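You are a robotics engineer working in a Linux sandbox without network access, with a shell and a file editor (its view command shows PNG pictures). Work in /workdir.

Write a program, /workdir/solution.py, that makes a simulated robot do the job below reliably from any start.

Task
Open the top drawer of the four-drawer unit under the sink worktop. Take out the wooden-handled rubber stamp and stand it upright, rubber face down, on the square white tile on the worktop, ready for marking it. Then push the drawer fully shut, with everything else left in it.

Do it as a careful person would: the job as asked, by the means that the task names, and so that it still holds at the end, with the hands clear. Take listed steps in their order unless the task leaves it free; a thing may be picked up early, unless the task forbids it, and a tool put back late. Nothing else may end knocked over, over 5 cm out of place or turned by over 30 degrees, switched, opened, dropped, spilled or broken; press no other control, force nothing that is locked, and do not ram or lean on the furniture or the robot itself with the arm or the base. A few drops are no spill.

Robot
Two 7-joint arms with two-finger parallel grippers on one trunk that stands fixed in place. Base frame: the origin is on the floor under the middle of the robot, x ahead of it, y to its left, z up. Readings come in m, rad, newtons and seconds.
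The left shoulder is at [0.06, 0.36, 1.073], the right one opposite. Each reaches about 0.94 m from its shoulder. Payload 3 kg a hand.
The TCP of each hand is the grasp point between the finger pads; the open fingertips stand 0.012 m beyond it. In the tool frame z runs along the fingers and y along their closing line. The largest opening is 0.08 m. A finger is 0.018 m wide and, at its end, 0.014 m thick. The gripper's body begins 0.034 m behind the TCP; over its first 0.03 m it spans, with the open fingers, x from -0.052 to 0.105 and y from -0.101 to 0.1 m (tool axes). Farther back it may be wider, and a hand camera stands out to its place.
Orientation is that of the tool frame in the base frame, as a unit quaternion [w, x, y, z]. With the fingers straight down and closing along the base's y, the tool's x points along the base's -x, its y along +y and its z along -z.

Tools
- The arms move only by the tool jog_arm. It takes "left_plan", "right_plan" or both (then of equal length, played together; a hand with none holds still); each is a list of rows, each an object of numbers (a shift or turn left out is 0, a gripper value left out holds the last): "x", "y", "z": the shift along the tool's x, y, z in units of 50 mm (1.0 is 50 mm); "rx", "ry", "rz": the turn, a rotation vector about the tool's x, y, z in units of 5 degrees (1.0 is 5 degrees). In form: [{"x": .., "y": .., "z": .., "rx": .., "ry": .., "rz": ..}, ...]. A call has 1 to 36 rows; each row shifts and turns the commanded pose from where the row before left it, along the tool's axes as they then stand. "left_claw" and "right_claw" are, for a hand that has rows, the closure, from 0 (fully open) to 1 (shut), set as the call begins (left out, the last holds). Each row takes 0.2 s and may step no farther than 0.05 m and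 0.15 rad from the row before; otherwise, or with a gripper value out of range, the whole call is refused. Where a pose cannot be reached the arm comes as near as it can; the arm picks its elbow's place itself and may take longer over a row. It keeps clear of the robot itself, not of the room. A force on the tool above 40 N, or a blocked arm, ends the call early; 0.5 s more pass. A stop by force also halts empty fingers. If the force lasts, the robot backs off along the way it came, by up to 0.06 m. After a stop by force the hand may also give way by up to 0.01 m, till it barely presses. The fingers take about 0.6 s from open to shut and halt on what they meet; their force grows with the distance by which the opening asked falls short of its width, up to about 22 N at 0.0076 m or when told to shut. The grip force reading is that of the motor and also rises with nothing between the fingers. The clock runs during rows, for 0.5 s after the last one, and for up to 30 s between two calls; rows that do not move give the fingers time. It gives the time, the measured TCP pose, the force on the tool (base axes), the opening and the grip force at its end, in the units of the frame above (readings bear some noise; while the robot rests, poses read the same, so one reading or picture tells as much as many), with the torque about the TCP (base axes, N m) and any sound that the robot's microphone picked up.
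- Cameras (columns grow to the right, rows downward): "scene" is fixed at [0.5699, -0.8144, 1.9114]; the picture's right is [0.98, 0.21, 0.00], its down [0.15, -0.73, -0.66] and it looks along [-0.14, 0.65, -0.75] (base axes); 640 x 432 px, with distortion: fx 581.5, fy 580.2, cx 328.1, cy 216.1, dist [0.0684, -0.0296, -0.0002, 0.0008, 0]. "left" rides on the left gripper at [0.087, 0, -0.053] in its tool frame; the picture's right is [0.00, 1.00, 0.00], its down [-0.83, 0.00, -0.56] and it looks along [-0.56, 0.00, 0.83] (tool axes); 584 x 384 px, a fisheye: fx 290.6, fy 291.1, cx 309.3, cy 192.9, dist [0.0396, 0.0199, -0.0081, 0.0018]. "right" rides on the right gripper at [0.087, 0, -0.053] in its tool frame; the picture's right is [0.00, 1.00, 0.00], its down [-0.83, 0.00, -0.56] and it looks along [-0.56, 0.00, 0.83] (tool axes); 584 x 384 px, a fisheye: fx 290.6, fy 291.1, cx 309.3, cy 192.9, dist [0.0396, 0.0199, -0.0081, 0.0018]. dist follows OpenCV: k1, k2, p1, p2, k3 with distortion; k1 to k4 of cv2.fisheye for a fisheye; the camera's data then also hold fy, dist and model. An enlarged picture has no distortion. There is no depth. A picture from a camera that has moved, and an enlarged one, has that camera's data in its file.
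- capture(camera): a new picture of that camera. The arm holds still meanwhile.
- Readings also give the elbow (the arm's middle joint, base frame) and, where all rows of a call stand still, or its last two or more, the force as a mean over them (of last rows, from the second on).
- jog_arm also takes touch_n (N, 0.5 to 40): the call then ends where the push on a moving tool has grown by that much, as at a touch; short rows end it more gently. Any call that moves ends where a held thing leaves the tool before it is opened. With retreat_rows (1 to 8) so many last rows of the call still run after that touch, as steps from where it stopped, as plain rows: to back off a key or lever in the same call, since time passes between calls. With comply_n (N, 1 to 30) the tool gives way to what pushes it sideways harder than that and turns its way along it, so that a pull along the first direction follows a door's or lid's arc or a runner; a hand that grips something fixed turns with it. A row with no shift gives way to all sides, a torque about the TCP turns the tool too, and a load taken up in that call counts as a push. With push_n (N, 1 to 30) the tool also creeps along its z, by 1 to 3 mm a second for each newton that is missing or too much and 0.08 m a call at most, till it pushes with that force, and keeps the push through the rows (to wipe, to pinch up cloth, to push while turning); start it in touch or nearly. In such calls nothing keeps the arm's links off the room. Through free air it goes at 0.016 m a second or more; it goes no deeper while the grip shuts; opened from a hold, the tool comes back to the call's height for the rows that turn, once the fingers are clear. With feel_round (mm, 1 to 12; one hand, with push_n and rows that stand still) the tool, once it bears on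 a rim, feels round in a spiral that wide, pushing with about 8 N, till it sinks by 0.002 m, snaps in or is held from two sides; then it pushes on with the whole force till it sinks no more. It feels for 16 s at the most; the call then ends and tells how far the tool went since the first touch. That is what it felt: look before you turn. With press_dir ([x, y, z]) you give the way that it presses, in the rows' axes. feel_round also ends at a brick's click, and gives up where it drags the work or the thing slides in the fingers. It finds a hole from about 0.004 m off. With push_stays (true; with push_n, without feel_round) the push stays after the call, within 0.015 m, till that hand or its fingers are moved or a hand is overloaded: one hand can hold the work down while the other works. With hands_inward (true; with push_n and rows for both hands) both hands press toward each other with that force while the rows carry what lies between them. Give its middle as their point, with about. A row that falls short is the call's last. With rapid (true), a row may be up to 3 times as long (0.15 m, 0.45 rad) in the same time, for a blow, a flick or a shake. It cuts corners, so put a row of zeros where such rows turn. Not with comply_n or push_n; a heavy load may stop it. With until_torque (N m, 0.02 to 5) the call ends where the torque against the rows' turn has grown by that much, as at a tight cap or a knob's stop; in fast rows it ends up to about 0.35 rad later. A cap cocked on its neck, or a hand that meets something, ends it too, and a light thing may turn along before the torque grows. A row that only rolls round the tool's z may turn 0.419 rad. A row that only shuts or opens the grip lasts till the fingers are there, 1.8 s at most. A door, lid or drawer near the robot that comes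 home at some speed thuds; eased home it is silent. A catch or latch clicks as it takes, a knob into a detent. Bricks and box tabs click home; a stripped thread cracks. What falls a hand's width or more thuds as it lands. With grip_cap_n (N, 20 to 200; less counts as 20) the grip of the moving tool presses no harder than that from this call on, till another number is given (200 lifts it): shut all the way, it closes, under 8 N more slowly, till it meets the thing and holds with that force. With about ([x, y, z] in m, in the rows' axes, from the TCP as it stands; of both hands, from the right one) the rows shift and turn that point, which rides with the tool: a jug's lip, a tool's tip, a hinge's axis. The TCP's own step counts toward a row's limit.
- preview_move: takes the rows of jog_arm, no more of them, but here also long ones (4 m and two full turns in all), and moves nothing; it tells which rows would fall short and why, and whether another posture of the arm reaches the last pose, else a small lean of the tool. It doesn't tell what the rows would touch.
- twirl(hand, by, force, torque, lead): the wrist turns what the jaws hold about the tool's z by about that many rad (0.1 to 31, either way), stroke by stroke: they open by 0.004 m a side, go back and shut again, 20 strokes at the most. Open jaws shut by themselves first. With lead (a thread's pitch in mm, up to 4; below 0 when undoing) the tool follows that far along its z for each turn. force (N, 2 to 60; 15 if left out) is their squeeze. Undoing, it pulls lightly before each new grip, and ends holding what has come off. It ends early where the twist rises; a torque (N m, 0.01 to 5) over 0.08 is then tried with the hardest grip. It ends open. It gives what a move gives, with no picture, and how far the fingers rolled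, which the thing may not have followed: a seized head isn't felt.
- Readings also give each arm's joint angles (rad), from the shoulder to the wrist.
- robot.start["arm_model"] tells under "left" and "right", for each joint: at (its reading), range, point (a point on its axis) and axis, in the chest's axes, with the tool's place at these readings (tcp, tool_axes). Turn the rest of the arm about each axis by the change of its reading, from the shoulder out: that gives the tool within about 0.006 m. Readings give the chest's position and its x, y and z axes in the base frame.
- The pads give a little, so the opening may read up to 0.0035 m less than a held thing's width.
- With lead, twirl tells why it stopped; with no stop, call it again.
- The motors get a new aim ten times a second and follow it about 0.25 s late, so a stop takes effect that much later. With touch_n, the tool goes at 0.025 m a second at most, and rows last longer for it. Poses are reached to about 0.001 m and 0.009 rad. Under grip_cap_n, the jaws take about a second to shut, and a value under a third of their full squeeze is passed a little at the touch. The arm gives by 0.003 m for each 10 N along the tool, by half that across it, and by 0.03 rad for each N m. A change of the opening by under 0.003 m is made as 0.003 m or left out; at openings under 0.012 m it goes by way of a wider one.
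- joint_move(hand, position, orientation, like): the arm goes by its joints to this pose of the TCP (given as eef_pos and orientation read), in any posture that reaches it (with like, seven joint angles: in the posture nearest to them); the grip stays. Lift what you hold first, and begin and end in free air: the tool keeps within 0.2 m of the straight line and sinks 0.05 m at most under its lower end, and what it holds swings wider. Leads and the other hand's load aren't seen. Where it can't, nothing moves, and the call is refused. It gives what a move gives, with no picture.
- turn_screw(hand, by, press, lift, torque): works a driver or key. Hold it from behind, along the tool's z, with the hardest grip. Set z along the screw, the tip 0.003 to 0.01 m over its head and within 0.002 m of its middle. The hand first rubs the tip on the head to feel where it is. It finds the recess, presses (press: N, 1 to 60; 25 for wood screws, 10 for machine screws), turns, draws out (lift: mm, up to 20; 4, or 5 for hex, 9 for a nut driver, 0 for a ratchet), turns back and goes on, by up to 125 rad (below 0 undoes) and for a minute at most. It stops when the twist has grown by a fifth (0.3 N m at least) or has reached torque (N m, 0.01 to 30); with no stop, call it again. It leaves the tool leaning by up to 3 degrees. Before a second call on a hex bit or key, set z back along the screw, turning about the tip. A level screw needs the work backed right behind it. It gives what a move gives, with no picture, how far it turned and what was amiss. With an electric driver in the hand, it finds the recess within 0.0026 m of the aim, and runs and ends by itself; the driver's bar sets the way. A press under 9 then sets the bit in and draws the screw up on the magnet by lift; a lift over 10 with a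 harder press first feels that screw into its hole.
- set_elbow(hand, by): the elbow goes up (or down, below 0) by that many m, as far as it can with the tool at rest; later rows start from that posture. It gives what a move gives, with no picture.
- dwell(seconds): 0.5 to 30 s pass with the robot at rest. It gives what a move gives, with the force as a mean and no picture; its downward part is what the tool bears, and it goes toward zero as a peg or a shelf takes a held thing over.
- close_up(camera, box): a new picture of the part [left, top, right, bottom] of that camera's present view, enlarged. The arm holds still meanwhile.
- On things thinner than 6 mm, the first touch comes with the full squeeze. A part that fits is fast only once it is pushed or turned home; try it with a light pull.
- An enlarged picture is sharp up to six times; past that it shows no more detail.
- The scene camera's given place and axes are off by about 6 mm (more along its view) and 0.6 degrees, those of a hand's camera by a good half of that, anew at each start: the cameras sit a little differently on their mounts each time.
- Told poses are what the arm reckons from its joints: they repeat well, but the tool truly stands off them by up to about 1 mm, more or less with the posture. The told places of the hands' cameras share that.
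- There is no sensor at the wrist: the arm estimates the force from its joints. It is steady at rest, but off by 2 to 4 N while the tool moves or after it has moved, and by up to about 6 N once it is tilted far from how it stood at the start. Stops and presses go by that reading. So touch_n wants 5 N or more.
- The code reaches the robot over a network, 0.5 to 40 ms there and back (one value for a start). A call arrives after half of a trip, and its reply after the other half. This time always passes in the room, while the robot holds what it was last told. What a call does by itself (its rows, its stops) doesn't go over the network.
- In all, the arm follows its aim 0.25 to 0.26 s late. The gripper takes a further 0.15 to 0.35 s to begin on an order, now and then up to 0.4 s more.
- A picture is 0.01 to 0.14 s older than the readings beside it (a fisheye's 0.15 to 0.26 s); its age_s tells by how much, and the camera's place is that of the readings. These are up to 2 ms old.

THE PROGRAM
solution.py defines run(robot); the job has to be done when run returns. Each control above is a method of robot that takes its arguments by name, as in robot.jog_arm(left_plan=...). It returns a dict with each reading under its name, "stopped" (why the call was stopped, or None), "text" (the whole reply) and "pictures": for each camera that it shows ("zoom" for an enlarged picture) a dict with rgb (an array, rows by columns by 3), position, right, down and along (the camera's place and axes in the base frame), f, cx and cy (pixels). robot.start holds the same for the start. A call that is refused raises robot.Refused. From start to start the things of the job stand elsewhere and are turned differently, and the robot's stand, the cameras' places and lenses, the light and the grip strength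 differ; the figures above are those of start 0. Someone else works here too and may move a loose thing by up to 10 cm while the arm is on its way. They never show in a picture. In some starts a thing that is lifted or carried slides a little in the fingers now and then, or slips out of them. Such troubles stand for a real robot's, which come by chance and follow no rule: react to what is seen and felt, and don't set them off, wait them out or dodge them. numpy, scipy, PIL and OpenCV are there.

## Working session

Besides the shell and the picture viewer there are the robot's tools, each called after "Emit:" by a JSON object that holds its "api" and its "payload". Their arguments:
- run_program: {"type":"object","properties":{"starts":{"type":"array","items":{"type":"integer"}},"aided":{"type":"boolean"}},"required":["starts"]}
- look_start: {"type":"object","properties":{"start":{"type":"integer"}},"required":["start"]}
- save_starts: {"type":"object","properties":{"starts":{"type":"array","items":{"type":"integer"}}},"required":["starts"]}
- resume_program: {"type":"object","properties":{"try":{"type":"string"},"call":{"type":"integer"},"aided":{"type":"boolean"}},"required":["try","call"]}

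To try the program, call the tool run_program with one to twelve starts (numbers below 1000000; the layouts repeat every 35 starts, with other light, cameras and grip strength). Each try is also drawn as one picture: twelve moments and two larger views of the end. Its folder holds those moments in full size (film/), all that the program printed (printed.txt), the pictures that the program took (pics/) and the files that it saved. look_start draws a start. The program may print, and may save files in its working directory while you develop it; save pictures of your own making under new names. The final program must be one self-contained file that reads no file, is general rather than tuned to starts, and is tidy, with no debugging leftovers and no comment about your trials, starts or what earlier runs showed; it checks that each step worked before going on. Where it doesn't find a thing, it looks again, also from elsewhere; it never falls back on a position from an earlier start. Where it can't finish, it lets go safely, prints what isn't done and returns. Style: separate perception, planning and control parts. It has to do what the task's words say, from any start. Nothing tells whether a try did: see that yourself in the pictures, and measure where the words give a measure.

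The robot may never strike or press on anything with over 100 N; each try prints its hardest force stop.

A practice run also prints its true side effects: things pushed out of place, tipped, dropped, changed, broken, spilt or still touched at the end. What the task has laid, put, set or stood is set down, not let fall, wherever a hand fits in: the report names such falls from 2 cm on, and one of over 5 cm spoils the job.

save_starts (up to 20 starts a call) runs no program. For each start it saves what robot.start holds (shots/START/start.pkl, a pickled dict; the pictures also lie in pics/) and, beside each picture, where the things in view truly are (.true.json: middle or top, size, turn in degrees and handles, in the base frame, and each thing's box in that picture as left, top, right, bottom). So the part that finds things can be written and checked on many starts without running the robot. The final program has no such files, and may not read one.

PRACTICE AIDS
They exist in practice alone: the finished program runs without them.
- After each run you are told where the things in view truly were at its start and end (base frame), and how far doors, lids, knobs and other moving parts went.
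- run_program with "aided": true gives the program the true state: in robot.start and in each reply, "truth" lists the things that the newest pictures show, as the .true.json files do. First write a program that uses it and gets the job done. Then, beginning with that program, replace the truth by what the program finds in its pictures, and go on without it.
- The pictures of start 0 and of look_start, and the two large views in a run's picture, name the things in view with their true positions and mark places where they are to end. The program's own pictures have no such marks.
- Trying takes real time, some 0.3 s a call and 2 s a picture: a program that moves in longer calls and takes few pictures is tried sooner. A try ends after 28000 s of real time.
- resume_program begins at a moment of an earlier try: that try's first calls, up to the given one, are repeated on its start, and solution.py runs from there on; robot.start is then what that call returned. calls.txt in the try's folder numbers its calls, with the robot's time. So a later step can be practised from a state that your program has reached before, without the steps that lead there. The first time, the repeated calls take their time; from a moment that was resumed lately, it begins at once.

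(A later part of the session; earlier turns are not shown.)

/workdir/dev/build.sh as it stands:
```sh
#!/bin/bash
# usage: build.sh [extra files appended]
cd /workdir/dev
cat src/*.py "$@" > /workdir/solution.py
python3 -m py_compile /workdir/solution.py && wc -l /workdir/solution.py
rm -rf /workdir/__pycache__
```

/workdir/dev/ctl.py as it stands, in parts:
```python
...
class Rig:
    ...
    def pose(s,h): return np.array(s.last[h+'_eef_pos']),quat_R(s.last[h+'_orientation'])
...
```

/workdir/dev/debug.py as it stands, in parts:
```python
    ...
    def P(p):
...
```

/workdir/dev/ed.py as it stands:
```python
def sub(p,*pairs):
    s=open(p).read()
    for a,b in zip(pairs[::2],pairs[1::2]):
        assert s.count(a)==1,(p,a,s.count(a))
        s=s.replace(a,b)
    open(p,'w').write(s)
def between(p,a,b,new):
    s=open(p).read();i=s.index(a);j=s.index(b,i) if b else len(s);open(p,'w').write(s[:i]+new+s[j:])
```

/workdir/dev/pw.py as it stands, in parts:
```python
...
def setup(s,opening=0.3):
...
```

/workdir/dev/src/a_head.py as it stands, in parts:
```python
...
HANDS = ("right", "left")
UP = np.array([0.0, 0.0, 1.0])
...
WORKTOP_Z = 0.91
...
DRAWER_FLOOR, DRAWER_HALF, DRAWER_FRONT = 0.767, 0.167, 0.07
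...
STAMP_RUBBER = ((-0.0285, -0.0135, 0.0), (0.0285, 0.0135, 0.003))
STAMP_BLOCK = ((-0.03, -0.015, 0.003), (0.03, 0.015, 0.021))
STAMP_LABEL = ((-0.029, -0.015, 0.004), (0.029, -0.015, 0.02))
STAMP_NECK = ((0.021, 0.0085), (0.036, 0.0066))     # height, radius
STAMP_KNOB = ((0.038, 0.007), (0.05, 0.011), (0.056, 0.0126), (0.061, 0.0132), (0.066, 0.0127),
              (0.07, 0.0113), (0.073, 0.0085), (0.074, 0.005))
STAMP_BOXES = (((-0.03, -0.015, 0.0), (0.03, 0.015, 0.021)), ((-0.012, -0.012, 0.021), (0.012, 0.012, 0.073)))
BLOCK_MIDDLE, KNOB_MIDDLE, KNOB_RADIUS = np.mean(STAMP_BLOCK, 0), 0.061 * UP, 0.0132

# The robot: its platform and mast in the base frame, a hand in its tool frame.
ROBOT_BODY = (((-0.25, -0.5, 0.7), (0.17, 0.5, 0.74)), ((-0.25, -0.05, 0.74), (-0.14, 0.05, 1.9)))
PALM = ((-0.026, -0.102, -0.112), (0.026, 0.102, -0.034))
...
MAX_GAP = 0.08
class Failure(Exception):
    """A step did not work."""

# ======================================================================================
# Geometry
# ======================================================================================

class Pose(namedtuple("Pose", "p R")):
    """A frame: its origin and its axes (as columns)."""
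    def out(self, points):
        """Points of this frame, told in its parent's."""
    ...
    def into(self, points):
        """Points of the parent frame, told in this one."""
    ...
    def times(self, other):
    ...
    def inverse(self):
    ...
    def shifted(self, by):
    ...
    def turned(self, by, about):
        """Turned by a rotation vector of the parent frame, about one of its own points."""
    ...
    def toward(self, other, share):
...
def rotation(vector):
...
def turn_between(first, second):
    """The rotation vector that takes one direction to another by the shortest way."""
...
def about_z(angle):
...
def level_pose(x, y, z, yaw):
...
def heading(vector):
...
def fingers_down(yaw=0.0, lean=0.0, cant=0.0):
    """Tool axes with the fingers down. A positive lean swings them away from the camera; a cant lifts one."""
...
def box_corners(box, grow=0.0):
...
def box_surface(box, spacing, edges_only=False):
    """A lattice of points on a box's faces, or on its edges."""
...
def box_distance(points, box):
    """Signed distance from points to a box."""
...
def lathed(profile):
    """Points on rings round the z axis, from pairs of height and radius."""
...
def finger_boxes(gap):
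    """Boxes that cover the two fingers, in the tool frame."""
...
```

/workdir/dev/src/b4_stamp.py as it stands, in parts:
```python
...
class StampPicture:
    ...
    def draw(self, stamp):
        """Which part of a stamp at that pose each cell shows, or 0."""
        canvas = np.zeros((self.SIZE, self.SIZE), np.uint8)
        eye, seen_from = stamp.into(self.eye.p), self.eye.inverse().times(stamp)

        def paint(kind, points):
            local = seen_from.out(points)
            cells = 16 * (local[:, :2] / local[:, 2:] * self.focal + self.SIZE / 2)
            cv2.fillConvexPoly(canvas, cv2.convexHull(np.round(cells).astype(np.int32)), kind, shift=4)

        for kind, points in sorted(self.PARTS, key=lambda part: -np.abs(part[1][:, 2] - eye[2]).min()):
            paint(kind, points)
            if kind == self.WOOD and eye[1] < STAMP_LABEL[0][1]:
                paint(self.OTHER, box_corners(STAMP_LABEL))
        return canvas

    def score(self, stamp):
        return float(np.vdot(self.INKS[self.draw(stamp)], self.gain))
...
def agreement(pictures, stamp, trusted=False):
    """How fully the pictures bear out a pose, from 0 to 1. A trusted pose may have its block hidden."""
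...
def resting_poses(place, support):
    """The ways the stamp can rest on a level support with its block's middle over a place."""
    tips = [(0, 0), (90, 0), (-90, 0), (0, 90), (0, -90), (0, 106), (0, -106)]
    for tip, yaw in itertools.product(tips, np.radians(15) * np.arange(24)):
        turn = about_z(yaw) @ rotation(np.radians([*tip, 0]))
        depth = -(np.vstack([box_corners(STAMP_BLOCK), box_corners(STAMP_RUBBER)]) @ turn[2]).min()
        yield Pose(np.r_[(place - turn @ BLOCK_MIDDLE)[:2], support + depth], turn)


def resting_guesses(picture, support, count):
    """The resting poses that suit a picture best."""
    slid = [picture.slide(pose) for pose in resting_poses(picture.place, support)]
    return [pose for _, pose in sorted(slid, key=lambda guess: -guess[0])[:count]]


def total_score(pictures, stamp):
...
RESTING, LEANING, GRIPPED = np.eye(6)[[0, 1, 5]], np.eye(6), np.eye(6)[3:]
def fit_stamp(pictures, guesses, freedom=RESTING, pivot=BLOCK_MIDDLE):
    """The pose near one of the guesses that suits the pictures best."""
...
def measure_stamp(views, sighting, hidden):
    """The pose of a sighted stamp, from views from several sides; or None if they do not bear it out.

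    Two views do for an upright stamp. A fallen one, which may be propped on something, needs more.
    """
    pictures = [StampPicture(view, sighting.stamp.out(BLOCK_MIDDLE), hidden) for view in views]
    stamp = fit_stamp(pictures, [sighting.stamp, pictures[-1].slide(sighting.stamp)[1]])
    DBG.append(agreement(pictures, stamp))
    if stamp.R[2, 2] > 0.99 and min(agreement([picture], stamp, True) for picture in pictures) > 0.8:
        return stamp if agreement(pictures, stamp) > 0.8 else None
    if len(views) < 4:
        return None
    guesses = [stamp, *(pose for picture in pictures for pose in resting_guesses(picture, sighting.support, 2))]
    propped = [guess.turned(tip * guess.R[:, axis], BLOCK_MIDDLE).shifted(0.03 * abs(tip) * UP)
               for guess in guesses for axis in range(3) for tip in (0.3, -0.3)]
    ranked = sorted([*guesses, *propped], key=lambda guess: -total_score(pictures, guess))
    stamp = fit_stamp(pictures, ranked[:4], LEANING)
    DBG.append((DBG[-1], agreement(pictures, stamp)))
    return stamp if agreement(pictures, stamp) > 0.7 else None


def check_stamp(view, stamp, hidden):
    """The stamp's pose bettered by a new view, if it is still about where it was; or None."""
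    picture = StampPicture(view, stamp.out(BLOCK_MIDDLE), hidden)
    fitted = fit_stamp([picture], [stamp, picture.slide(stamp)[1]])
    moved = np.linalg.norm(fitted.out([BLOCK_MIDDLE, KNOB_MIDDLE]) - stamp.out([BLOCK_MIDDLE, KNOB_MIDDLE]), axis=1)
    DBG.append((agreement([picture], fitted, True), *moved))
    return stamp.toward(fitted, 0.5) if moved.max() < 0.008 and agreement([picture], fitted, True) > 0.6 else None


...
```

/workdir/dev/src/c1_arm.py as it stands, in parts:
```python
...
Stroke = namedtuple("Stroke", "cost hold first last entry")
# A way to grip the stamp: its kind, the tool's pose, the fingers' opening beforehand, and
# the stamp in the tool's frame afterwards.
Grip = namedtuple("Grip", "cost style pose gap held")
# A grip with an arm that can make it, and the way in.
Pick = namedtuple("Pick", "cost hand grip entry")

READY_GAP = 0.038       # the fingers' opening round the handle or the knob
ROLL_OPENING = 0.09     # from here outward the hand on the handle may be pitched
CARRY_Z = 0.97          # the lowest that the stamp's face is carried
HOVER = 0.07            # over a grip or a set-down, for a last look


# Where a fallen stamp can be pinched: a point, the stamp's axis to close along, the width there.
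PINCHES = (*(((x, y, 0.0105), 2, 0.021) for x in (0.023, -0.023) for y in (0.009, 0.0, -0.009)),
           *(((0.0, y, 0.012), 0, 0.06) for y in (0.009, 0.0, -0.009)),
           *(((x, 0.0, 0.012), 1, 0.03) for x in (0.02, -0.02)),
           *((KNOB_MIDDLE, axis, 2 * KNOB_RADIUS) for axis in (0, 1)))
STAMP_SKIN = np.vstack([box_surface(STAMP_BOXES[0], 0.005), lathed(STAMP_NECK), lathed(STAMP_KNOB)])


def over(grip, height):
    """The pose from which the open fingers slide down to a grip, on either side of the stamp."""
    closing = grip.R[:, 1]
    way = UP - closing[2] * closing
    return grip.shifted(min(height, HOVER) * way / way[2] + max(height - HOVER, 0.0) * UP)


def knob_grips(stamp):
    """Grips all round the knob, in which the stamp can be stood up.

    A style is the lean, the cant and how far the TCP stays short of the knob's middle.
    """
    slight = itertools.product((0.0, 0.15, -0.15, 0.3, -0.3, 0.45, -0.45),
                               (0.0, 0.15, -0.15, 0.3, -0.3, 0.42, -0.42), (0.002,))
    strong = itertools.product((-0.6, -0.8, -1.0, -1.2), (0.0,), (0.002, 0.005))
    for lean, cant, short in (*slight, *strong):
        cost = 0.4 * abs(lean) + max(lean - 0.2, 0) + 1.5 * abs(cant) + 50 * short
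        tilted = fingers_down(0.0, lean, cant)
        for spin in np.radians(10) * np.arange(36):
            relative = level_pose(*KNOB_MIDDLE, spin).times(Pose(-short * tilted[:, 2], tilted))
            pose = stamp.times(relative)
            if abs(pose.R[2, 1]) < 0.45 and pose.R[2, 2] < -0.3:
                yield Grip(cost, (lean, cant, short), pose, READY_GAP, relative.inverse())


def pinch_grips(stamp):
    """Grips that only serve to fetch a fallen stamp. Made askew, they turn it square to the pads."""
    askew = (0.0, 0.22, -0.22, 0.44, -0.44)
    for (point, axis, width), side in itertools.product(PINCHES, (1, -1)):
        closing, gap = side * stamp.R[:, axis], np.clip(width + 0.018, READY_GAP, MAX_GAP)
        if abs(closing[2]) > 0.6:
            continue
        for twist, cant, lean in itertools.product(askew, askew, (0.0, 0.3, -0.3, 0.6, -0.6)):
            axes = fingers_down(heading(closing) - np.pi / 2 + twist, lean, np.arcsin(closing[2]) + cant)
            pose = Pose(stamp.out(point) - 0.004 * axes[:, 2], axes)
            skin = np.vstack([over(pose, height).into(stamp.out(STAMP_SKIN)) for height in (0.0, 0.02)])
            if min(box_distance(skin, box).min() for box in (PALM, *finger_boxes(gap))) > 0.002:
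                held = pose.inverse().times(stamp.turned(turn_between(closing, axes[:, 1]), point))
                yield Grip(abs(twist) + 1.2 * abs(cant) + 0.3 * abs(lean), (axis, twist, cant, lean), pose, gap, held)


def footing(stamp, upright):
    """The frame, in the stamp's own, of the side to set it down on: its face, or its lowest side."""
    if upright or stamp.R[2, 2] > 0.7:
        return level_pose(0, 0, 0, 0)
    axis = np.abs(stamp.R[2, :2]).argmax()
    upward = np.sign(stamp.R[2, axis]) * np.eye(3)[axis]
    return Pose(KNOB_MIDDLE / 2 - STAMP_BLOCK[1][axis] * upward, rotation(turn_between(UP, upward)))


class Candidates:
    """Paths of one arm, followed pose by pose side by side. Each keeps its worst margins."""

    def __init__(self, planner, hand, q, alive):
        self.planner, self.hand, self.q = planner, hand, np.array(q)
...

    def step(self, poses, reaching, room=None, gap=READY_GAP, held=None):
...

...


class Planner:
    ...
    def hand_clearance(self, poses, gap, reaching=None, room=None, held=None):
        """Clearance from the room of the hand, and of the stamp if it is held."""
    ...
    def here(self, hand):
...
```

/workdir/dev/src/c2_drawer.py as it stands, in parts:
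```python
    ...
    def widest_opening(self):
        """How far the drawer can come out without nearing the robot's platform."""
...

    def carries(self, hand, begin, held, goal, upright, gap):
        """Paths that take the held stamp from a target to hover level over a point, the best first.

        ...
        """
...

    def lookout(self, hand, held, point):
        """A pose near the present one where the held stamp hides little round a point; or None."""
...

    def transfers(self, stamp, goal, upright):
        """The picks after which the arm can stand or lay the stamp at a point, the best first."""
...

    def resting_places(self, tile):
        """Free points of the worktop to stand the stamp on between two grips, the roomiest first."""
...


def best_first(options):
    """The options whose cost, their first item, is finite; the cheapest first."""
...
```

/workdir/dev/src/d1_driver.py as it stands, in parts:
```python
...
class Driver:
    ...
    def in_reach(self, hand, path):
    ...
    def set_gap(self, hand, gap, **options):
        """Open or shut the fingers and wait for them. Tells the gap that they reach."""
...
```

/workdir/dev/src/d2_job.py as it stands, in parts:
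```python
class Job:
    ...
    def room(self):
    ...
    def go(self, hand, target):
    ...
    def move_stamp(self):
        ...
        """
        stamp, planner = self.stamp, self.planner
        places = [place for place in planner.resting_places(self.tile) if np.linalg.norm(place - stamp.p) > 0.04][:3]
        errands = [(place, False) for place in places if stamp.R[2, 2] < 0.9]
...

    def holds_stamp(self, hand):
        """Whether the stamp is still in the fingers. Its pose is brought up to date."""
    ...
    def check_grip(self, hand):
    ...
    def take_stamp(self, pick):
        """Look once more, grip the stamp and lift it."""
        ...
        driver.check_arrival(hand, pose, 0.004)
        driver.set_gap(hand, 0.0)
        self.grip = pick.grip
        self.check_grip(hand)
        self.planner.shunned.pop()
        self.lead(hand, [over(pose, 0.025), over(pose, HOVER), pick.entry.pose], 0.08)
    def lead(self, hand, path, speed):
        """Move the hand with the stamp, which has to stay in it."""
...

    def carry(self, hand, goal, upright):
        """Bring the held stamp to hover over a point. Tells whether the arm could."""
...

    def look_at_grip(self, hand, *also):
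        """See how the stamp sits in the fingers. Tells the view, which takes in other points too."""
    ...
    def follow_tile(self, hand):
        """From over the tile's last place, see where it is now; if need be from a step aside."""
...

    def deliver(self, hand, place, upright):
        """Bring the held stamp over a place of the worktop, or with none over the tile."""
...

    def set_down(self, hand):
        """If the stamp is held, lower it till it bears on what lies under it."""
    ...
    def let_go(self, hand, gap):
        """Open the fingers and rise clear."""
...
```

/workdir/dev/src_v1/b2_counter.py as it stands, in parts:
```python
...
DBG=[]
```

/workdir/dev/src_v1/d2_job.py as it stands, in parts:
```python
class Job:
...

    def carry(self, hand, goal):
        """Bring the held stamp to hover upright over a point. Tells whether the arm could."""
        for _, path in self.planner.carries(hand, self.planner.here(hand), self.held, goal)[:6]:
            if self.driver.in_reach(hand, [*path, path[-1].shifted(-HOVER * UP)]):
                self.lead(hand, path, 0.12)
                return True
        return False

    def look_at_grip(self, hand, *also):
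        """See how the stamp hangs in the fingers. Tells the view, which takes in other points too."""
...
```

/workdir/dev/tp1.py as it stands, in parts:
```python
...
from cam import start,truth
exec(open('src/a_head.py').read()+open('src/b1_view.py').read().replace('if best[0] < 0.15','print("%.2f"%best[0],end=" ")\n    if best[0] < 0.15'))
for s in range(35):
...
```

View /tmp/m.png

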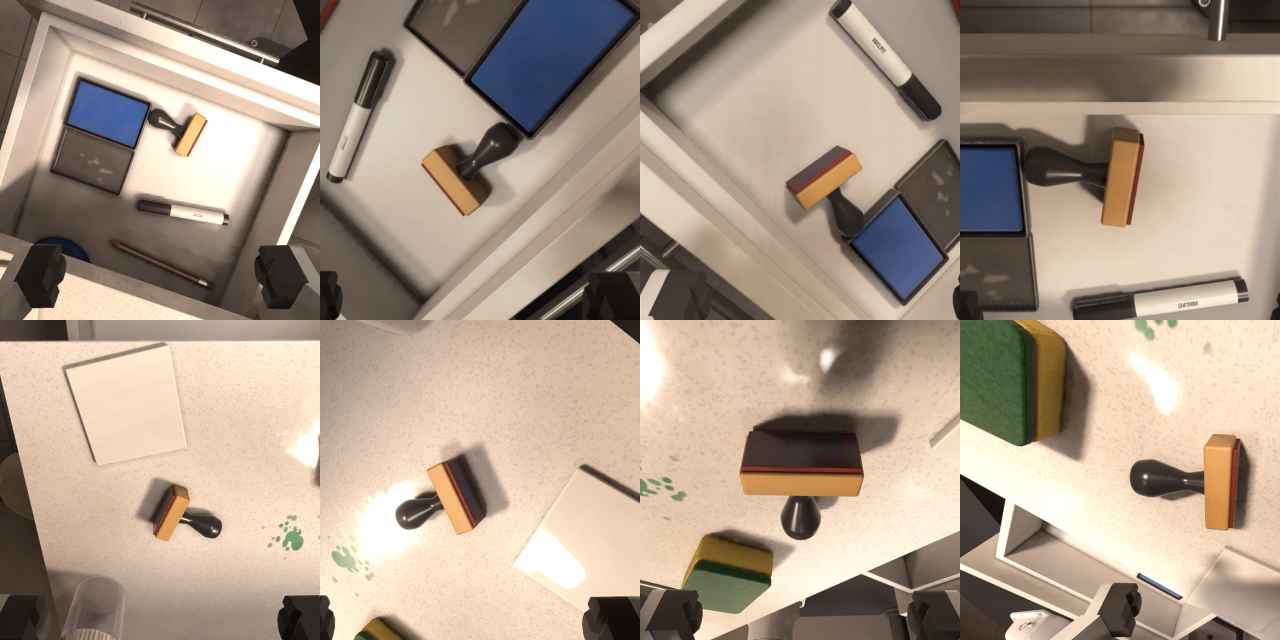

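```bash
cd /workdir/dev && cat > /tmp/e.py <<'EOF'
from ed import *
A='src/a_head.py';B='src/b4_stamp.py';C1='src/c1_arm.py';C2='src/c2_drawer.py';D='src/d2_job.py'
sub(A,'''STAMP_BLOCK = (''','''STAMP_FACE = ((-0.0285, -0.0135, 0.0), (0.0285, 0.0135, 0.0))
STAMP_BLOCK = (''',
'''BLOCK_MIDDLE, KNOB_MIDDLE, KNOB_RADIUS = np.mean(STAMP_BLOCK, 0), 0.061 * UP, 0.0132
''','''BLOCK_MIDDLE, KNOB_MIDDLE, KNOB_RADIUS = np.mean(STAMP_BLOCK, 0), 0.061 * UP, 0.0132
# What points up when the stamp lies on its knob and on a long or a short edge of its block.
STAMP_SIDES = np.array([(0.0, 0.999, -0.04), (0.0, -0.999, -0.04), (0.94, 0.0, -0.341), (-0.94, 0.0, -0.341)])
''',
'''# ======================================================================================
# Perception
''','''STAMP_SKIN = np.vstack([box_surface(STAMP_BOXES[0], 0.005), lathed(STAMP_NECK), lathed(STAMP_KNOB)])


def footing(upward):
    """The frame, in the stamp's own, on the support under it when that axis points up.

    For a lying stamp its x points toward the knob.
    """
    if upward[2] > 0.7:
        return level_pose(0, 0, 0, 0)
    upward = max(STAMP_SIDES, key=lambda side: side @ upward)
    left = np.cross(upward, UP) / np.linalg.norm(upward[:2])
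    middle = KNOB_MIDDLE / 2
    return Pose(middle + ((STAMP_SKIN - middle) @ upward).min() * upward,
                np.column_stack([np.cross(left, upward), left, upward]))


# ======================================================================================
# Perception
''')
sub(B,'''                paint(self.OTHER, box_corners(STAMP_LABEL))
''','''                paint(self.OTHER, box_corners(STAMP_LABEL))
        if eye[2] < 0:
            paint(self.OTHER, box_corners(STAMP_FACE))      # inked
''')
between(B,'    tips = [(0, 0)','\n\ndef resting_guesses','''    for upward, yaw in itertools.product((UP, *STAMP_SIDES), np.radians(15) * np.arange(24)):
        stamp = level_pose(0.0, 0.0, support, yaw).times(footing(upward).inverse())
        yield stamp.shifted((place - stamp.out(BLOCK_MIDDLE)) * [1, 1, 0])
''')
between(B,'    guesses = [stamp, *(pose for picture','\n\ndef check_stamp','''    guesses = [stamp, *(pose for picture in pictures for pose in resting_guesses(picture, sighting.support, 2))]
    propped = [guess.turned(tip * guess.R[:, axis], BLOCK_MIDDLE).shifted(0.03 * abs(tip) * UP)
               for guess in guesses for axis in range(3) for tip in (0.3, -0.3)]
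    guesses, propped = (sorted(poses, key=lambda pose: -total_score(pictures, pose))[:3] for poses in (guesses, propped))
    resting = fit_stamp(pictures, guesses)
    leaning = fit_stamp(pictures, [resting, *propped], LEANING)
    DBG.append((DBG[-1], agreement(pictures, resting), agreement(pictures, leaning)))
    stamp = leaning if agreement(pictures, leaning) > agreement(pictures, resting) + 0.05 else resting
    return stamp if agreement(pictures, stamp) > 0.7 else None
''')
between(C1,'STAMP_SKIN = ','\n\ndef over','')
between(C1,'def footing','class Candidates','')
sub(C1,'''Pick = namedtuple("Pick", "cost hand grip entry")
''','''Pick = namedtuple("Pick", "cost hand grip entry")
# Where to put the stamp down: a point, whether upright, and if not, the azimuth for its knob (None: any).
Goal = namedtuple("Goal", "point upright knob", defaults=(True, None))
''',
'''itertools.product((-0.6, -0.8, -1.0, -1.2), (0.0,), (0.002, 0.005))
    for lean, cant, short in (*slight, *strong):''','''itertools.product((-0.6, -0.8, -1.0, -1.2, -1.35, -1.5), (0.0,), (0.002, 0.005, 0.007))
    spins = heading(stamp.R[2]) + np.radians(np.arange(0, 360, 10 if stamp.R[2, 2] > 0.3 else 180))
    for lean, cant, short in (*slight, *strong):''',
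'for spin in np.radians(10) * np.arange(36):','for spin in spins:',
'HOVER = 0.07            # over a grip or a set-down, for a last look\n\n\n','HOVER = 0.07            # over a grip or a set-down, for a last look\n\n')
between(C2,'    def carries(','    def lookout','''    def carries(self, hand, begin, grip, goal):
        """Paths that take the gripped stamp from a target to hover level over a goal, the best first."""
        foot = grip.held.times(footing(UP if goal.upright else begin.pose.R[2] @ grip.held.R))
        righted = rotation(turn_between(begin.pose.R @ foot.R[:, 2], UP)) @ begin.pose.R
        turns = np.radians(15) * np.arange(-14, 15)
        if goal.knob is not None:
            turns = (goal.knob - heading(righted @ foot.R[:, 0])) % (2 * np.pi) - np.array([0, 2 * np.pi])
        routes, wishes = [], []
        for turn, height in itertools.product(turns, (0.0, 0.04, 0.09)):
            axes = about_z(turn) @ righted
            end = Pose(goal.point - axes @ foot.p, axes)
            level = max(end.p[2] + CARRY_Z - goal.point[2], CARRY_Z + KNOB_MIDDLE[2]) + height
            first, last = np.r_[begin.pose.p[:2], level], np.r_[end.p[:2], level]
            routes.append([Pose(first, begin.pose.R).toward(Pose(first, righted), 0.5),
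                           *(Pose(first + share * (last - first), about_z(share * turn) @ righted)
                             for share in np.linspace(0, 1, 8)),
                           end.shifted(HOVER * UP), end.shifted(0.03 * UP), end])
            wishes.append(0.1 * abs(turn) + 4 * height)
        paths = Candidates(self, hand, np.tile(begin.q, (len(routes), 1)),
                           self.hand_clearance([route[-1] for route in routes], grip.gap, "stamp") > 0.004)
        for number, stage in enumerate(zip(*routes)):
            paths.step(stage, "stamp", gap=grip.gap, held=grip.held if number < len(routes[0]) - 2 else None)
        return best_first([(risk + wish, route[:-2]) for risk, wish, route in zip(paths.costs(0.03), wishes, routes)])

''')
between(C2,'    def transfers(','    def resting_places','''    def transfers(self, stamp, goals):
        """(pick, goal) pairs by which an arm can stand the stamp at one of the goals, the best first."""
        grips = list(knob_grips(stamp))
        picks = {hand: self.picks(hand, grips) for hand in HANDS}
        for goal in goals:
            found = []
            for hand in filter(picks.get, HANDS):
                at_goal = self.picks(hand, list(knob_grips(level_pose(*goal.point, 0.0))))
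                extra = {pick.grip.style: pick.cost for pick in reversed(at_goal)}
                found += [(pick.cost + extra.get(pick.grip.style, np.inf), pick) for pick in picks[hand]]
            for _, pick in best_first(found)[:24]:
                if self.carries(pick.hand, pick.entry, pick.grip, goal):
                    yield pick, goal

    def fetches(self, stamp, points):
        """(pick, goal) pairs by which an arm can lay a fallen stamp where it can be stood up from."""
        grips = list(pinch_grips(stamp))
        picks = best_first(pick for hand in HANDS for pick in self.picks(hand, grips))[:30]
        goals = self.layings(stamp, points) if picks else []
        for pick, goal in itertools.product(picks, goals):
            if self.carries(pick.hand, pick.entry, pick.grip, goal):
                yield pick, goal

    def layings(self, stamp, points):
        """Goals at these points for the fallen stamp, the best first.

        From each, even if it is laid a little askew, an arm can take it by the knob and stand it up.
        """
        knobs = np.radians(15) * np.arange(24)
        grips = [grip for grip in knob_grips(footing(stamp.R[2]).inverse()) if grip.pose.R[2, 2] < -0.85]
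        found = []
        for point, hand in itertools.product(points, HANDS):
            placed = [grip._replace(style=number, pose=level_pose(*point, knob).times(grip.pose))
                      for number, knob in enumerate(knobs) for grip in grips]
            best = {pick.grip.style: pick for pick in reversed(self.picks(hand, placed))}
            costs = [best[number].cost if number in best else np.inf for number in range(len(knobs))]
            found += [(max(costs[number - 1], pick.cost, costs[(number + 1) % len(knobs)]), pick, point)
                      for number, pick in best.items()]
        goals = (Goal(point, False, knobs[pick.grip.style]) for _, pick, point in best_first(found)
                 if self.carries(pick.hand, pick.entry, pick.grip, Goal(point)))
        return list(itertools.islice(goals, 8))

''')
between(D,'        stamp, planner = self.stamp, self.planner\n','    def holds_stamp','''        stamp, planner, choices = self.stamp, self.planner, []
        points = [self.tile.p, *planner.resting_places(self.tile)[:4]]
        if stamp.R[2, 2] > 0.7 or stamp.p[2] > WORKTOP_Z - 0.02:
            goals = [Goal(point) for point in points if np.linalg.norm(point - stamp.p) > 0.01 or stamp.R[2, 2] < 0.9]
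            choices.append(planner.transfers(stamp, goals))
        if stamp.R[2, 2] < 0.9:
            choices.append(planner.fetches(stamp, points))
        for pick, goal in itertools.chain(*(itertools.islice(choice, 30) for choice in choices)):
            hand, down = pick.hand, [over(pick.grip.pose, HOVER), pick.grip.pose]
            if self.go(hand, pick.entry) and self.driver.in_reach(hand, down):
                try:
                    self.take_stamp(pick)
                    self.deliver(hand, goal)
                finally:
                    self.set_down(hand)
                    self.let_go(hand, pick.grip.gap)
                return True
        return False

''')
between(D,'    def carry(','    def look_at_grip','''    def carry(self, hand, goal):
        """Bring the held stamp to hover over a goal. Tells whether the arm could."""
        for _, path in self.planner.carries(hand, self.planner.here(hand), self.grip, goal)[:6]:
            if self.driver.in_reach(hand, [*path, path[-1].shifted(-HOVER * UP)]):
                self.lead(hand, path, 0.12)
                return True
        return False

''')
between(D,'    def deliver(','    def set_down','''    def deliver(self, hand, goal):
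        """Bring the held stamp over a goal, or failing that over any free place of the worktop."""
        on_tile = np.array_equal(goal.point, self.tile.p)
        self.look_at_grip(hand)
        for _ in range(4):
            if not self.carry(hand, goal):
                any(self.carry(hand, Goal(point, False)) for point in self.planner.resting_places(self.tile))
                return
            if on_tile:
                self.follow_tile(hand)
                goal = goal._replace(point=self.tile.p)
            else:
                self.look_at_grip(hand)
            foot = self.stamp.times(footing(UP if goal.upright else self.stamp.R[2]))
            if np.linalg.norm(foot.p - goal.point - HOVER * UP) < 0.01 and foot.R[2, 2] > np.cos(0.12):
                return

''')
EOF
python3 /tmp/e.py && ./build.sh && cat > t44.py <<'EOF'
from pw import *
for u in STAMP_SIDES:
    f=footing(u);st=f.inverse();print(np.linalg.norm(u),st.out(box_corners(STAMP_BLOCK))[:,2].min(),st.out(lathed(STAMP_KNOB))[:,2].min(),st.out(KNOB_MIDDLE))
for s in map(int,sys.argv[1:]):
  d,pl,tile=setup(s);c=pl.room.counter
  for u in STAMP_SIDES[[0,2]]:
    st=footing(u).inverse();t=time.time()
    pts=[tile.p,*pl.resting_places(tile)[:4]]
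    G=pl.layings(st,pts)
    print(s,u,len(G),[(c.into(g.point)[:2].round(2).tolist(),round(np.degrees(g.knob-heading(c.R[:,0])))%360) for g in G[:4]],'%.1fs'%(time.time()-t),flush=True)
EOF
python3 t44.py 0 3 6 12 14 16 17 18 20 28
```

```text
Traceback (most recent call last):
  File "/tmp/e.py", line 1, in <module>
    from ed import *
ModuleNotFoundError: No module named 'ed'
python3.13: can't open file '/workdir/dev/t44.py': [Errno 2] No such file or directory
```

```bash
cd /workdir/dev && PYTHONPATH=. python3 /tmp/e.py && ./build.sh; cat > t44.py <<'EOF'
from pw import *
for u in STAMP_SIDES:
    f=footing(u);st=f.inverse();print(np.linalg.norm(u),st.out(box_corners(STAMP_BLOCK))[:,2].min(),st.out(lathed(STAMP_KNOB))[:,2].min(),st.out(KNOB_MIDDLE))
for s in map(int,sys.argv[1:]):
  d,pl,tile=setup(s);c=pl.room.counter
  for u in STAMP_SIDES[[0,2]]:
    st=footing(u).inverse();t=time.time()
    pts=[tile.p,*pl.resting_places(tile)[:4]]
    G=pl.layings(st,pts)
    print(s,u,len(G),[(c.into(g.point)[:2].round(2).tolist(),round(np.degrees(g.knob-heading(c.R[:,0])))%360) for g in G[:4]],'%.1fs'%(time.time()-t),flush=True)
EOF
python3 t44.py 0 3 6 12 14 16 17 18 20 28
```

```text
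Traceback (most recent call last):
  File "/tmp/e.py", line 3, in <module>
    sub(A,'''STAMP_BLOCK = (''','''STAMP_FACE = ((-0.0285, -0.0135, 0.0), (0.0285, 0.0135, 0.0))
    ~~~^^^^^^^^^^^^^^^^^^^^^^^^^^^^^^^^^^^^^^^^^^^^^^^^^^^^^^^^^^^^^^^^^^^^^^^^^^^^^^^^^^^^^^^^^
  File "/workdir/dev/ed.py", line 4, in sub
    assert s.count(a)==1,(p,a,s.count(a))
           ^^^^^^^^^^^^^
AssertionError: ('src/a_head.py', '# ======================================================================================\n# Perception\n', 0)
Traceback (most recent call last):
  File "/workdir/dev/t44.py", line 2, in <module>
    for u in STAMP_SIDES:
             ^^^^^^^^^^^
NameError: name 'STAMP_SIDES' is not defined. Did you mean: 'STAMP_BOXES'?
```

```bash
cd /workdir/dev && python3 - <<'EOF'
s=open('/tmp/e.py').read()
s=s.replace("""'''# ======================================================================================
# Perception
''','''STAMP_SKIN""","""'''    return boxes
''','''    return boxes


STAMP_SKIN""").replace("""upward]))


# ======================================================================================
# Perception
''')""","""upward]))
''')""")
open('/tmp/e.py','w').write(s)
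EOF
PYTHONPATH=. python3 /tmp/e.py && ./build.sh; python3 t44.py 0 3 6 12 14 16 17 18 20 28
```

```text
1829 /workdir/solution.py
0.9998004800959039 -5.8273949999979036e-06 0.0003927097275786152 [0.0305 0.     0.0134]
0.9998004800959039 -5.8273949999979036e-06 0.0003927097275786169 [0.0305 0.     0.0134]
0.9999404982297696 -2.9702994999991628e-06 0.0008660297004999956 [0.0287 0.     0.0146]
0.9999404982297696 -2.9702994999991628e-06 0.0008660297004999956 [0.0287 0.     0.0146]
0 [ 0.     0.999 -0.04 ] 8 [([0.06, -0.11], 345), ([0.06, -0.11], 315), ([0.06, -0.11], 0), ([0.06, -0.11], 330)] 6.7s
0 [ 0.94   0.    -0.341] 4 [([0.06, -0.11], 15), ([0.06, -0.11], 30), ([0.06, -0.11], 0), ([0.14, 0.01], 315)] 4.3s
3 [ 0.     0.999 -0.04 ] 8 [([0.04, -0.02], 330), ([0.04, -0.02], 315), ([0.04, -0.02], 300), ([0.04, -0.02], 285)] 4.0s
3 [ 0.94   0.    -0.341] 8 [([0.04, -0.02], 330), ([0.04, -0.02], 315), ([0.04, -0.02], 300), ([0.04, -0.02], 285)] 2.7s
6 [ 0.     0.999 -0.04 ] 8 [([0.08, -0.05], 330), ([0.08, -0.05], 345), ([0.08, -0.05], 315), ([0.08, -0.05], 300)] 5.0s
6 [ 0.94   0.    -0.341] 8 [([0.08, -0.05], 285), ([0.08, -0.05], 270), ([0.08, -0.05], 15), ([0.08, -0.13], 285)] 5.6s
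12 [ 0.     0.999 -0.04 ] 6 [([0.08, -0.05], 15), ([0.08, -0.05], 30), ([0.14, -0.01], 0), ([0.08, -0.05], 0)] 7.2s
12 [ 0.94   0.    -0.341] 1 [([0.08, -0.05], 30)] 3.9s
14 [ 0.     0.999 -0.04 ] 8 [([0.08, -0.05], 330), ([0.08, -0.05], 345), ([0.08, -0.05], 0), ([0.08, -0.05], 315)] 5.4s
14 [ 0.94   0.    -0.341] 8 [([0.08, -0.05], 285), ([0.08, -0.05], 270), ([0.08, -0.13], 285), ([0.08, -0.13], 270)] 6.2s
16 [ 0.     0.999 -0.04 ] 8 [([0.08, -0.05], 345), ([0.08, -0.05], 330), ([0.08, -0.05], 120), ([0.08, -0.05], 315)] 3.7s
16 [ 0.94   0.    -0.341] 8 [([0.08, -0.05], 285), ([0.08, -0.05], 270), ([0.08, -0.05], 255), ([0.08, -0.13], 285)] 4.8s
17 [ 0.     0.999 -0.04 ] 8 [([0.08, -0.05], 330), ([0.08, -0.05], 345), ([0.08, -0.05], 315), ([0.08, -0.05], 300)] 5.1s
17 [ 0.94   0.    -0.341] 8 [([0.08, -0.05], 285), ([0.08, -0.05], 270), ([0.08, -0.05], 15), ([0.08, -0.13], 285)] 5.5s
18 [ 0.     0.999 -0.04 ] 8 [([0.08, -0.05], 330), ([0.08, -0.05], 0), ([0.08, -0.05], 345), ([0.08, -0.05], 315)] 4.3s
18 [ 0.94   0.    -0.341] 8 [([0.08, -0.05], 285), ([0.08, -0.05], 270), ([0.08, -0.13], 285), ([0.08, -0.13], 270)] 5.1s
20 [ 0.     0.999 -0.04 ] 8 [([0.06, -0.01], 300), ([0.06, -0.01], 315), ([0.08, -0.15], 315), ([0.08, -0.15], 300)] 5.3s
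20 [ 0.94   0.    -0.341] 4 [([0.08, -0.15], 285), ([0.08, -0.15], 270), ([0.08, -0.15], 120), ([0.08, -0.15], 105)] 4.2s
28 [ 0.     0.999 -0.04 ] 8 [([0.08, -0.13], 0), ([0.08, -0.13], 345), ([0.08, -0.13], 330), ([0.08, -0.13], 315)] 4.8s
28 [ 0.94   0.    -0.341] 8 [([0.08, -0.13], 285), ([0.08, -0.13], 270), ([0.08, -0.13], 255), ([0.08, -0.05], 285)] 5.1s
```

```bash
cd /workdir/dev && cat > t45.py <<'EOF'
from pw import *
for s in map(int,sys.argv[1:]):
  rng=np.random.default_rng(s)
  d,pl,tile=setup(s);c=pl.room.counter;pts=[tile.p,*pl.resting_places(tile)[:4]]
  memo={};lay=pl.layings
  def cached(st,p):
      k=int(np.argmax(STAMP_SIDES@st.R[2]))
      if k not in memo: memo[k]=lay(st,p)
      return memo[k]
  pl.layings=cached
  for n in range(5):
    while True:
        u=STAMP_SIDES[rng.choice(4,p=[.45,.45,.05,.05])];X,Y,W=rng.uniform(.07,.26),rng.uniform(-.05,.17),rng.uniform(0,6.28)
        st=c.times(level_pose(X-.3,Y,DRAWER_FLOOR,W)).times(footing(u).inverse());P=c.into(st.out(STAMP_SKIN))
        if P[:,0].min()+.3>.069 and P[:,1].max()<.162: break
    o=''
    for op in (0.3,0.34,0.4):
        if op>pl.widest_opening(): o+=' max %.2f'%pl.widest_opening();break
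        pl.room.opening=op;st2=st.shifted((0.3-op)*c.R[:,0]);t=time.time()
        r=next(pl.fetches(st2,pts),None);t1=time.time()-t
        if r: break
    if r:
        p,g=r;l=level_pose(*g.point,g.knob).times(footing(u).inverse());t=time.time()
        r2=next(pl.transfers(l,[Goal(x) for x in pts]),None)
        o+=' %s %s %.2f -> %s %.0f | %s %.0fs'%(p.hand[0],p.grip.style,p.cost,c.into(g.point)[:2].round(2),np.degrees(g.knob-heading(c.R[:,0]))%360,r2 and (r2[0].hand[0],r2[0].grip.style,'tile' if r2[1].point is tile.p else 'via'),time.time()-t)
    print(s,'%s X%.2f Y%.2f W%.0f op%.2f'%('wide' if u[1] else 'end ',X,Y,np.degrees(W),op),'%.0fs'%t1,o if r else 'NONE'+o,flush=True)
EOF
(python3 t45.py 0 3 6 12 14 > /tmp/a.txt 2>&1 &) ; python3 t45.py 16 18 20 28 9 > /tmp/b.txt 2>&1; sleep 20; cat /tmp/a.txt /tmp/b.txt
```

```text
0 wide X0.12 Y-0.04 W6 op0.30 8s  r (0, 0.0, 0.0, -0.6) 0.71 -> [ 0.06 -0.11] 75 | ('r', (-1.2, 0.0, 0.002), 'tile') 8s
0 wide X0.24 Y0.08 W262 op0.34 1s  l (0, -0.44, 0.0, -0.6) 1.29 -> [ 0.06 -0.11] 345 | ('l', (-1.2, 0.0, 0.002), 'tile') 5s
0 wide X0.25 Y0.13 W1 op0.34 1s  l (2, -0.44, 0.0, -0.6) 1.04 -> [ 0.06 -0.11] 315 | None 13s
0 wide X0.17 Y0.02 W152 op0.30 2s  r (0, 0.0, 0.0, 0.0) 0.25 -> [ 0.06 -0.11] 345 | ('l', (-1.2, 0.0, 0.002), 'tile') 5s
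0 wide X0.19 Y0.10 W140 op0.30 2s  l (2, 0.0, 0.0, -0.3) 0.37 -> [ 0.06 -0.11] 315 | None 13s
3 wide X0.15 Y0.06 W57 op0.30 6s  r (2, 0.0, 0.0, 0.0) 0.50 -> [ 0.04 -0.02] 330 | ('r', (-1.2, 0.0, 0.005), 'tile') 5s
3 wide X0.18 Y0.11 W344 op0.30 1s  r (2, -0.22, 0.22, 0.0) 1.23 -> [ 0.04 -0.02] 330 | ('r', (-1.2, 0.0, 0.005), 'tile') 5s
3 wide X0.19 Y0.10 W105 op0.30 3s  r (0, 0.0, -0.22, 0.0) 1.98 -> [ 0.04 -0.02] 330 | ('r', (-1.2, 0.0, 0.005), 'tile') 5s
3 wide X0.25 Y0.02 W113 op0.30 1s  r (2, 0.0, 0.0, 0.3) 1.54 -> [ 0.04 -0.02] 300 | ('r', (-1.2, 0.0, 0.005), 'tile') 5s
3 wide X0.18 Y0.05 W278 op0.30 7s  r (0, 0.0, 0.0, -0.6) 1.09 -> [ 0.04 -0.02] 330 | ('r', (-1.2, 0.0, 0.005), 'tile') 5s
6 wide X0.14 Y0.03 W135 op0.30 7s  r (2, -0.22, 0.0, 0.0) 0.34 -> [ 0.08 -0.05] 330 | ('r', (-1.2, 0.0, 0.007), 'tile') 3s
6 end  X0.19 Y0.10 W119 op0.30 7s  r (1, 0.22, -0.22, 0.0) 0.49 -> [ 0.08 -0.05] 285 | None 21s
6 wide X0.17 Y-0.03 W312 op0.30 2s  r (2, 0.0, 0.0, 0.0) 0.12 -> [ 0.08 -0.05] 315 | ('r', (-1.2, 0.0, 0.007), 'tile') 3s
6 wide X0.15 Y0.08 W115 op0.30 6s  r (0, 0.44, 0.0, 0.3) 0.73 -> [ 0.08 -0.05] 330 | ('r', (-1.2, 0.0, 0.007), 'tile') 3s
6 wide X0.24 Y0.05 W194 op0.30 1s  r (0, 0.0, 0.0, 0.0) 1.39 -> [ 0.08 -0.05] 330 | ('r', (-1.2, 0.0, 0.007), 'tile') 3s
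12 wide X0.25 Y-0.01 W65 op0.30 9s  l (2, 0.0, 0.0, 0.3) 0.40 -> [ 0.08 -0.05] 15 | ('l', (-1.2, 0.0, 0.007), 'via') 8s
12 wide X0.11 Y0.10 W41 op0.40 1s NONE
12 wide X0.23 Y-0.05 W195 op0.30 9s  l (0, -0.22, 0.0, 0.3) 0.97 -> [ 0.08 -0.05] 15 | ('l', (-1.2, 0.0, 0.007), 'via') 7s
12 wide X0.12 Y0.04 W163 op0.30 1s  r (0, 0.0, 0.0, 0.3) 0.29 -> [ 0.08 -0.05] 15 | ('l', (-1.2, 0.0, 0.007), 'via') 8s
12 wide X0.25 Y0.01 W68 op0.30 1s  l (2, 0.0, 0.0, 0.3) 0.39 -> [ 0.08 -0.05] 15 | ('l', (-1.2, 0.0, 0.007), 'via') 8s
14 wide X0.14 Y0.10 W309 op0.40 1s NONE max 0.36
14 wide X0.17 Y0.12 W258 op0.30 7s  l (0, 0.22, 0.0, -0.3) 1.30 -> [ 0.08 -0.05] 270 | ('r', (-1.2, 0.0, 0.007), 'via') 8s
14 wide X0.18 Y0.11 W23 op0.30 1s  r (2, 0.44, 0.22, -0.3) 1.52 -> [ 0.08 -0.05] 345 | ('r', (-1.2, 0.0, 0.007), 'via') 8s
16 wide X0.15 Y-0.03 W125 op0.30 6s  r (2, 0.0, 0.0, 0.0) 0.44 -> [ 0.08 -0.05] 345 | ('r', (-1.2, 0.0, 0.007), 'via') 7s
16 wide X0.22 Y-0.01 W250 op0.30 5s  r (2, 0.0, 0.0, 0.0) 0.33 -> [ 0.08 -0.05] 345 | ('r', (-1.2, 0.0, 0.007), 'via') 7s
16 wide X0.10 Y0.04 W100 op0.30 1s  r (2, 0.0, 0.0, 0.3) 0.37 -> [ 0.08 -0.05] 345 | ('r', (-1.2, 0.0, 0.007), 'via') 6s
16 end  X0.13 Y0.07 W147 op0.30 6s  r (1, 0.0, 0.0, 0.6) 0.36 -> [ 0.08 -0.05] 285 | None 18s
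16 wide X0.14 Y0.12 W149 op0.40 1s NONE
18 wide X0.21 Y0.01 W30 op0.30 6s  r (0, 0.0, 0.0, 0.0) 0.08 -> [ 0.08 -0.05] 330 | ('r', (-1.2, 0.0, 0.007), 'tile') 2s
18 end  X0.18 Y0.09 W208 op0.30 7s  r (1, 0.0, 0.22, 0.0) 0.26 -> [ 0.08 -0.05] 285 | None 17s
18 wide X0.20 Y0.09 W229 op0.30 6s  r (0, 0.0, 0.0, 0.0) 1.07 -> [ 0.08 -0.05] 330 | ('r', (-1.2, 0.0, 0.007), 'tile') 2s
18 wide X0.19 Y0.12 W3 op0.34 1s  r (2, 0.0, 0.22, 0.0) 0.98 -> [ 0.08 -0.05] 330 | ('r', (-1.2, 0.0, 0.007), 'tile') 2s
18 wide X0.17 Y0.04 W317 op0.30 2s  r (2, 0.0, 0.0, 0.0) 0.19 -> [ 0.08 -0.05] 330 | ('r', (-1.2, 0.0, 0.007), 'tile') 2s
20 wide X0.16 Y-0.02 W188 op0.30 7s  r (0, 0.0, 0.0, 0.0) 0.37 -> [ 0.06 -0.01] 300 | ('r', (-1.2, 0.0, 0.002), 'tile') 4s
20 wide X0.16 Y0.09 W97 op0.30 7s  r (0, 0.0, 0.22, 0.0) 1.49 -> [ 0.06 -0.01] 300 | ('r', (-1.2, 0.0, 0.002), 'tile') 4s
20 wide X0.19 Y0.07 W48 op0.30 2s  r (2, 0.0, 0.0, 0.0) 0.13 -> [ 0.06 -0.01] 300 | ('r', (-1.2, 0.0, 0.002), 'tile') 4s
20 wide X0.19 Y0.05 W107 op0.30 2s  r (2, 0.0, 0.0, 0.0) 0.12 -> [ 0.06 -0.01] 300 | ('r', (-1.2, 0.0, 0.002), 'tile') 4s
20 wide X0.19 Y0.10 W253 op0.30 2s  r (0, -0.22, 0.0, 0.0) 1.29 -> [ 0.06 -0.01] 300 | ('r', (-1.2, 0.0, 0.002), 'tile') 4s
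28 wide X0.24 Y0.12 W12 op0.34 6s  r (2, 0.0, -0.22, 0.0) 0.71 -> [ 0.08 -0.13] 360 | ('r', (-1.2, 0.0, 0.007), 'via') 9s
28 wide X0.22 Y0.02 W294 op0.30 2s  r (2, 0.0, 0.0, 0.0) 0.26 -> [ 0.08 -0.13] 360 | ('r', (-1.2, 0.0, 0.007), 'via') 9s
28 wide X0.17 Y0.09 W6 op0.40 1s NONE max 0.36
28 wide X0.14 Y-0.00 W217 op0.30 6s  r (0, -0.22, 0.0, 0.0) 0.40 -> [ 0.08 -0.13] 360 | ('r', (-1.2, 0.0, 0.007), 'via') 9s
28 wide X0.21 Y0.06 W106 op0.30 2s  r (2, 0.22, 0.0, 0.0) 0.34 -> [ 0.08 -0.13] 360 | ('r', (-1.2, 0.0, 0.007), 'via') 9s
9 wide X0.12 Y0.08 W280 op0.40 1s NONE
9 wide X0.15 Y0.06 W23 op0.40 1s NONE
9 wide X0.20 Y0.02 W267 op0.40 2s NONE
9 wide X0.24 Y0.11 W200 op0.40 3s NONE
9 wide X0.22 Y-0.01 W22 op0.40 2s NONE
```

```bash
cd /workdir/dev && cat > /tmp/e.py <<'EOF'
from ed import *
C1='src/c1_arm.py';D='src/d2_job.py'
sub(C1,'pose.R[2, 2] < -0.3:','pose.R[2, 2] < -0.05:',
'''# A way to grip the stamp: its kind, the tool's pose, the fingers' opening beforehand, and
# the stamp in the tool's frame afterwards.
Grip = namedtuple("Grip", "cost style pose gap held")''','''# A way to grip the stamp: its kind, the tool's pose, the fingers' opening before and after
# they shut, and the stamp in the tool's frame then.
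Grip = namedtuple("Grip", "cost style pose gap width held")''',
'READY_GAP, relative.inverse())','READY_GAP, 2 * KNOB_RADIUS, relative.inverse())')
between(C1,'def pinch_grips','class Candidates','''def pinch_grips(stamp):
    """Grips that only serve to fetch a fallen stamp.

    Made askew, they turn it square to the pads. Made off centre, they rake it out of a corner.
    """
    askew, skin = (0.0, 0.22, -0.22, 0.44, -0.44), stamp.out(STAMP_SKIN)
    for (point, axis, width), side, rake in itertools.product(PINCHES, (1, -1), (0, 1, -1)):
        closing = side * stamp.R[:, axis]
        if abs(closing[2]) > 0.6:
            continue
        gap = MAX_GAP if rake else np.clip(width + 0.018, READY_GAP, MAX_GAP)
        aside = rake * ((gap - width) / 2 - 0.006)
        for twist, cant, lean in itertools.product(askew, askew[:3 if rake else 5], (0.0, 0.3, -0.3, 0.6, -0.6)):
            axes = fingers_down(heading(closing) - np.pi / 2 + twist, lean, np.arcsin(closing[2]) + cant)
            centred = Pose(stamp.out(point) - 0.004 * axes[:, 2], axes)
            pose = centred.shifted(aside * axes[:, 1])
            near = np.vstack([over(pose, height).into(skin) for height in (0.0, 0.02)])
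            if min(box_distance(near, box).min() for box in (PALM, *finger_boxes(gap))) > 0.002:
                held = centred.inverse().times(stamp.turned(turn_between(closing, axes[:, 1]), point))
                cost = abs(twist) + 1.2 * abs(cant) + 0.3 * abs(lean) + 1.5 * abs(rake)
                yield Grip(cost, (axis, twist, cant, lean, rake), pose, gap, width, held)


''')
sub(D,'''        driver.set_gap(hand, 0.0)
        self.grip = pick.grip
        self.check_grip(hand)
''','''        if abs(driver.set_gap(hand, 0.0) - pick.grip.width) > 0.006:
            raise Failure("the fingers missed the stamp")
        self.grip = pick.grip
''')
EOF
PYTHONPATH=. python3 /tmp/e.py && ./build.sh; python3 t44.py 9 1 | tail -4; python3 - <<'EOF'
from pw import *
d,pl,tile=setup(9);c=pl.room.counter
print(c.into(tile.p),[c.into(a.shoulder) for a in pl.arms.values()],c.into(pl.resting_places(tile)),pl.widest_opening())
EOF
```

```text
1836 /workdir/solution.py
9 [ 0.     0.999 -0.04 ] 0 [] 1.6s
9 [ 0.94   0.    -0.341] 0 [] 1.0s
1 [ 0.     0.999 -0.04 ] 1 [([0.08, -0.11], 60)] 3.9s
1 [ 0.94   0.    -0.341] 0 [] 3.2s
[ 0.0779 -0.1591  0.917 ] [array([-0.7185, -0.4276,  1.0728]), array([-0.7194,  0.2924,  1.0728])] [[ 0.08  -0.013  0.91 ]
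 [ 0.18  -0.033  0.91 ]
 [ 0.14   0.027  0.91 ]] 0.42
```

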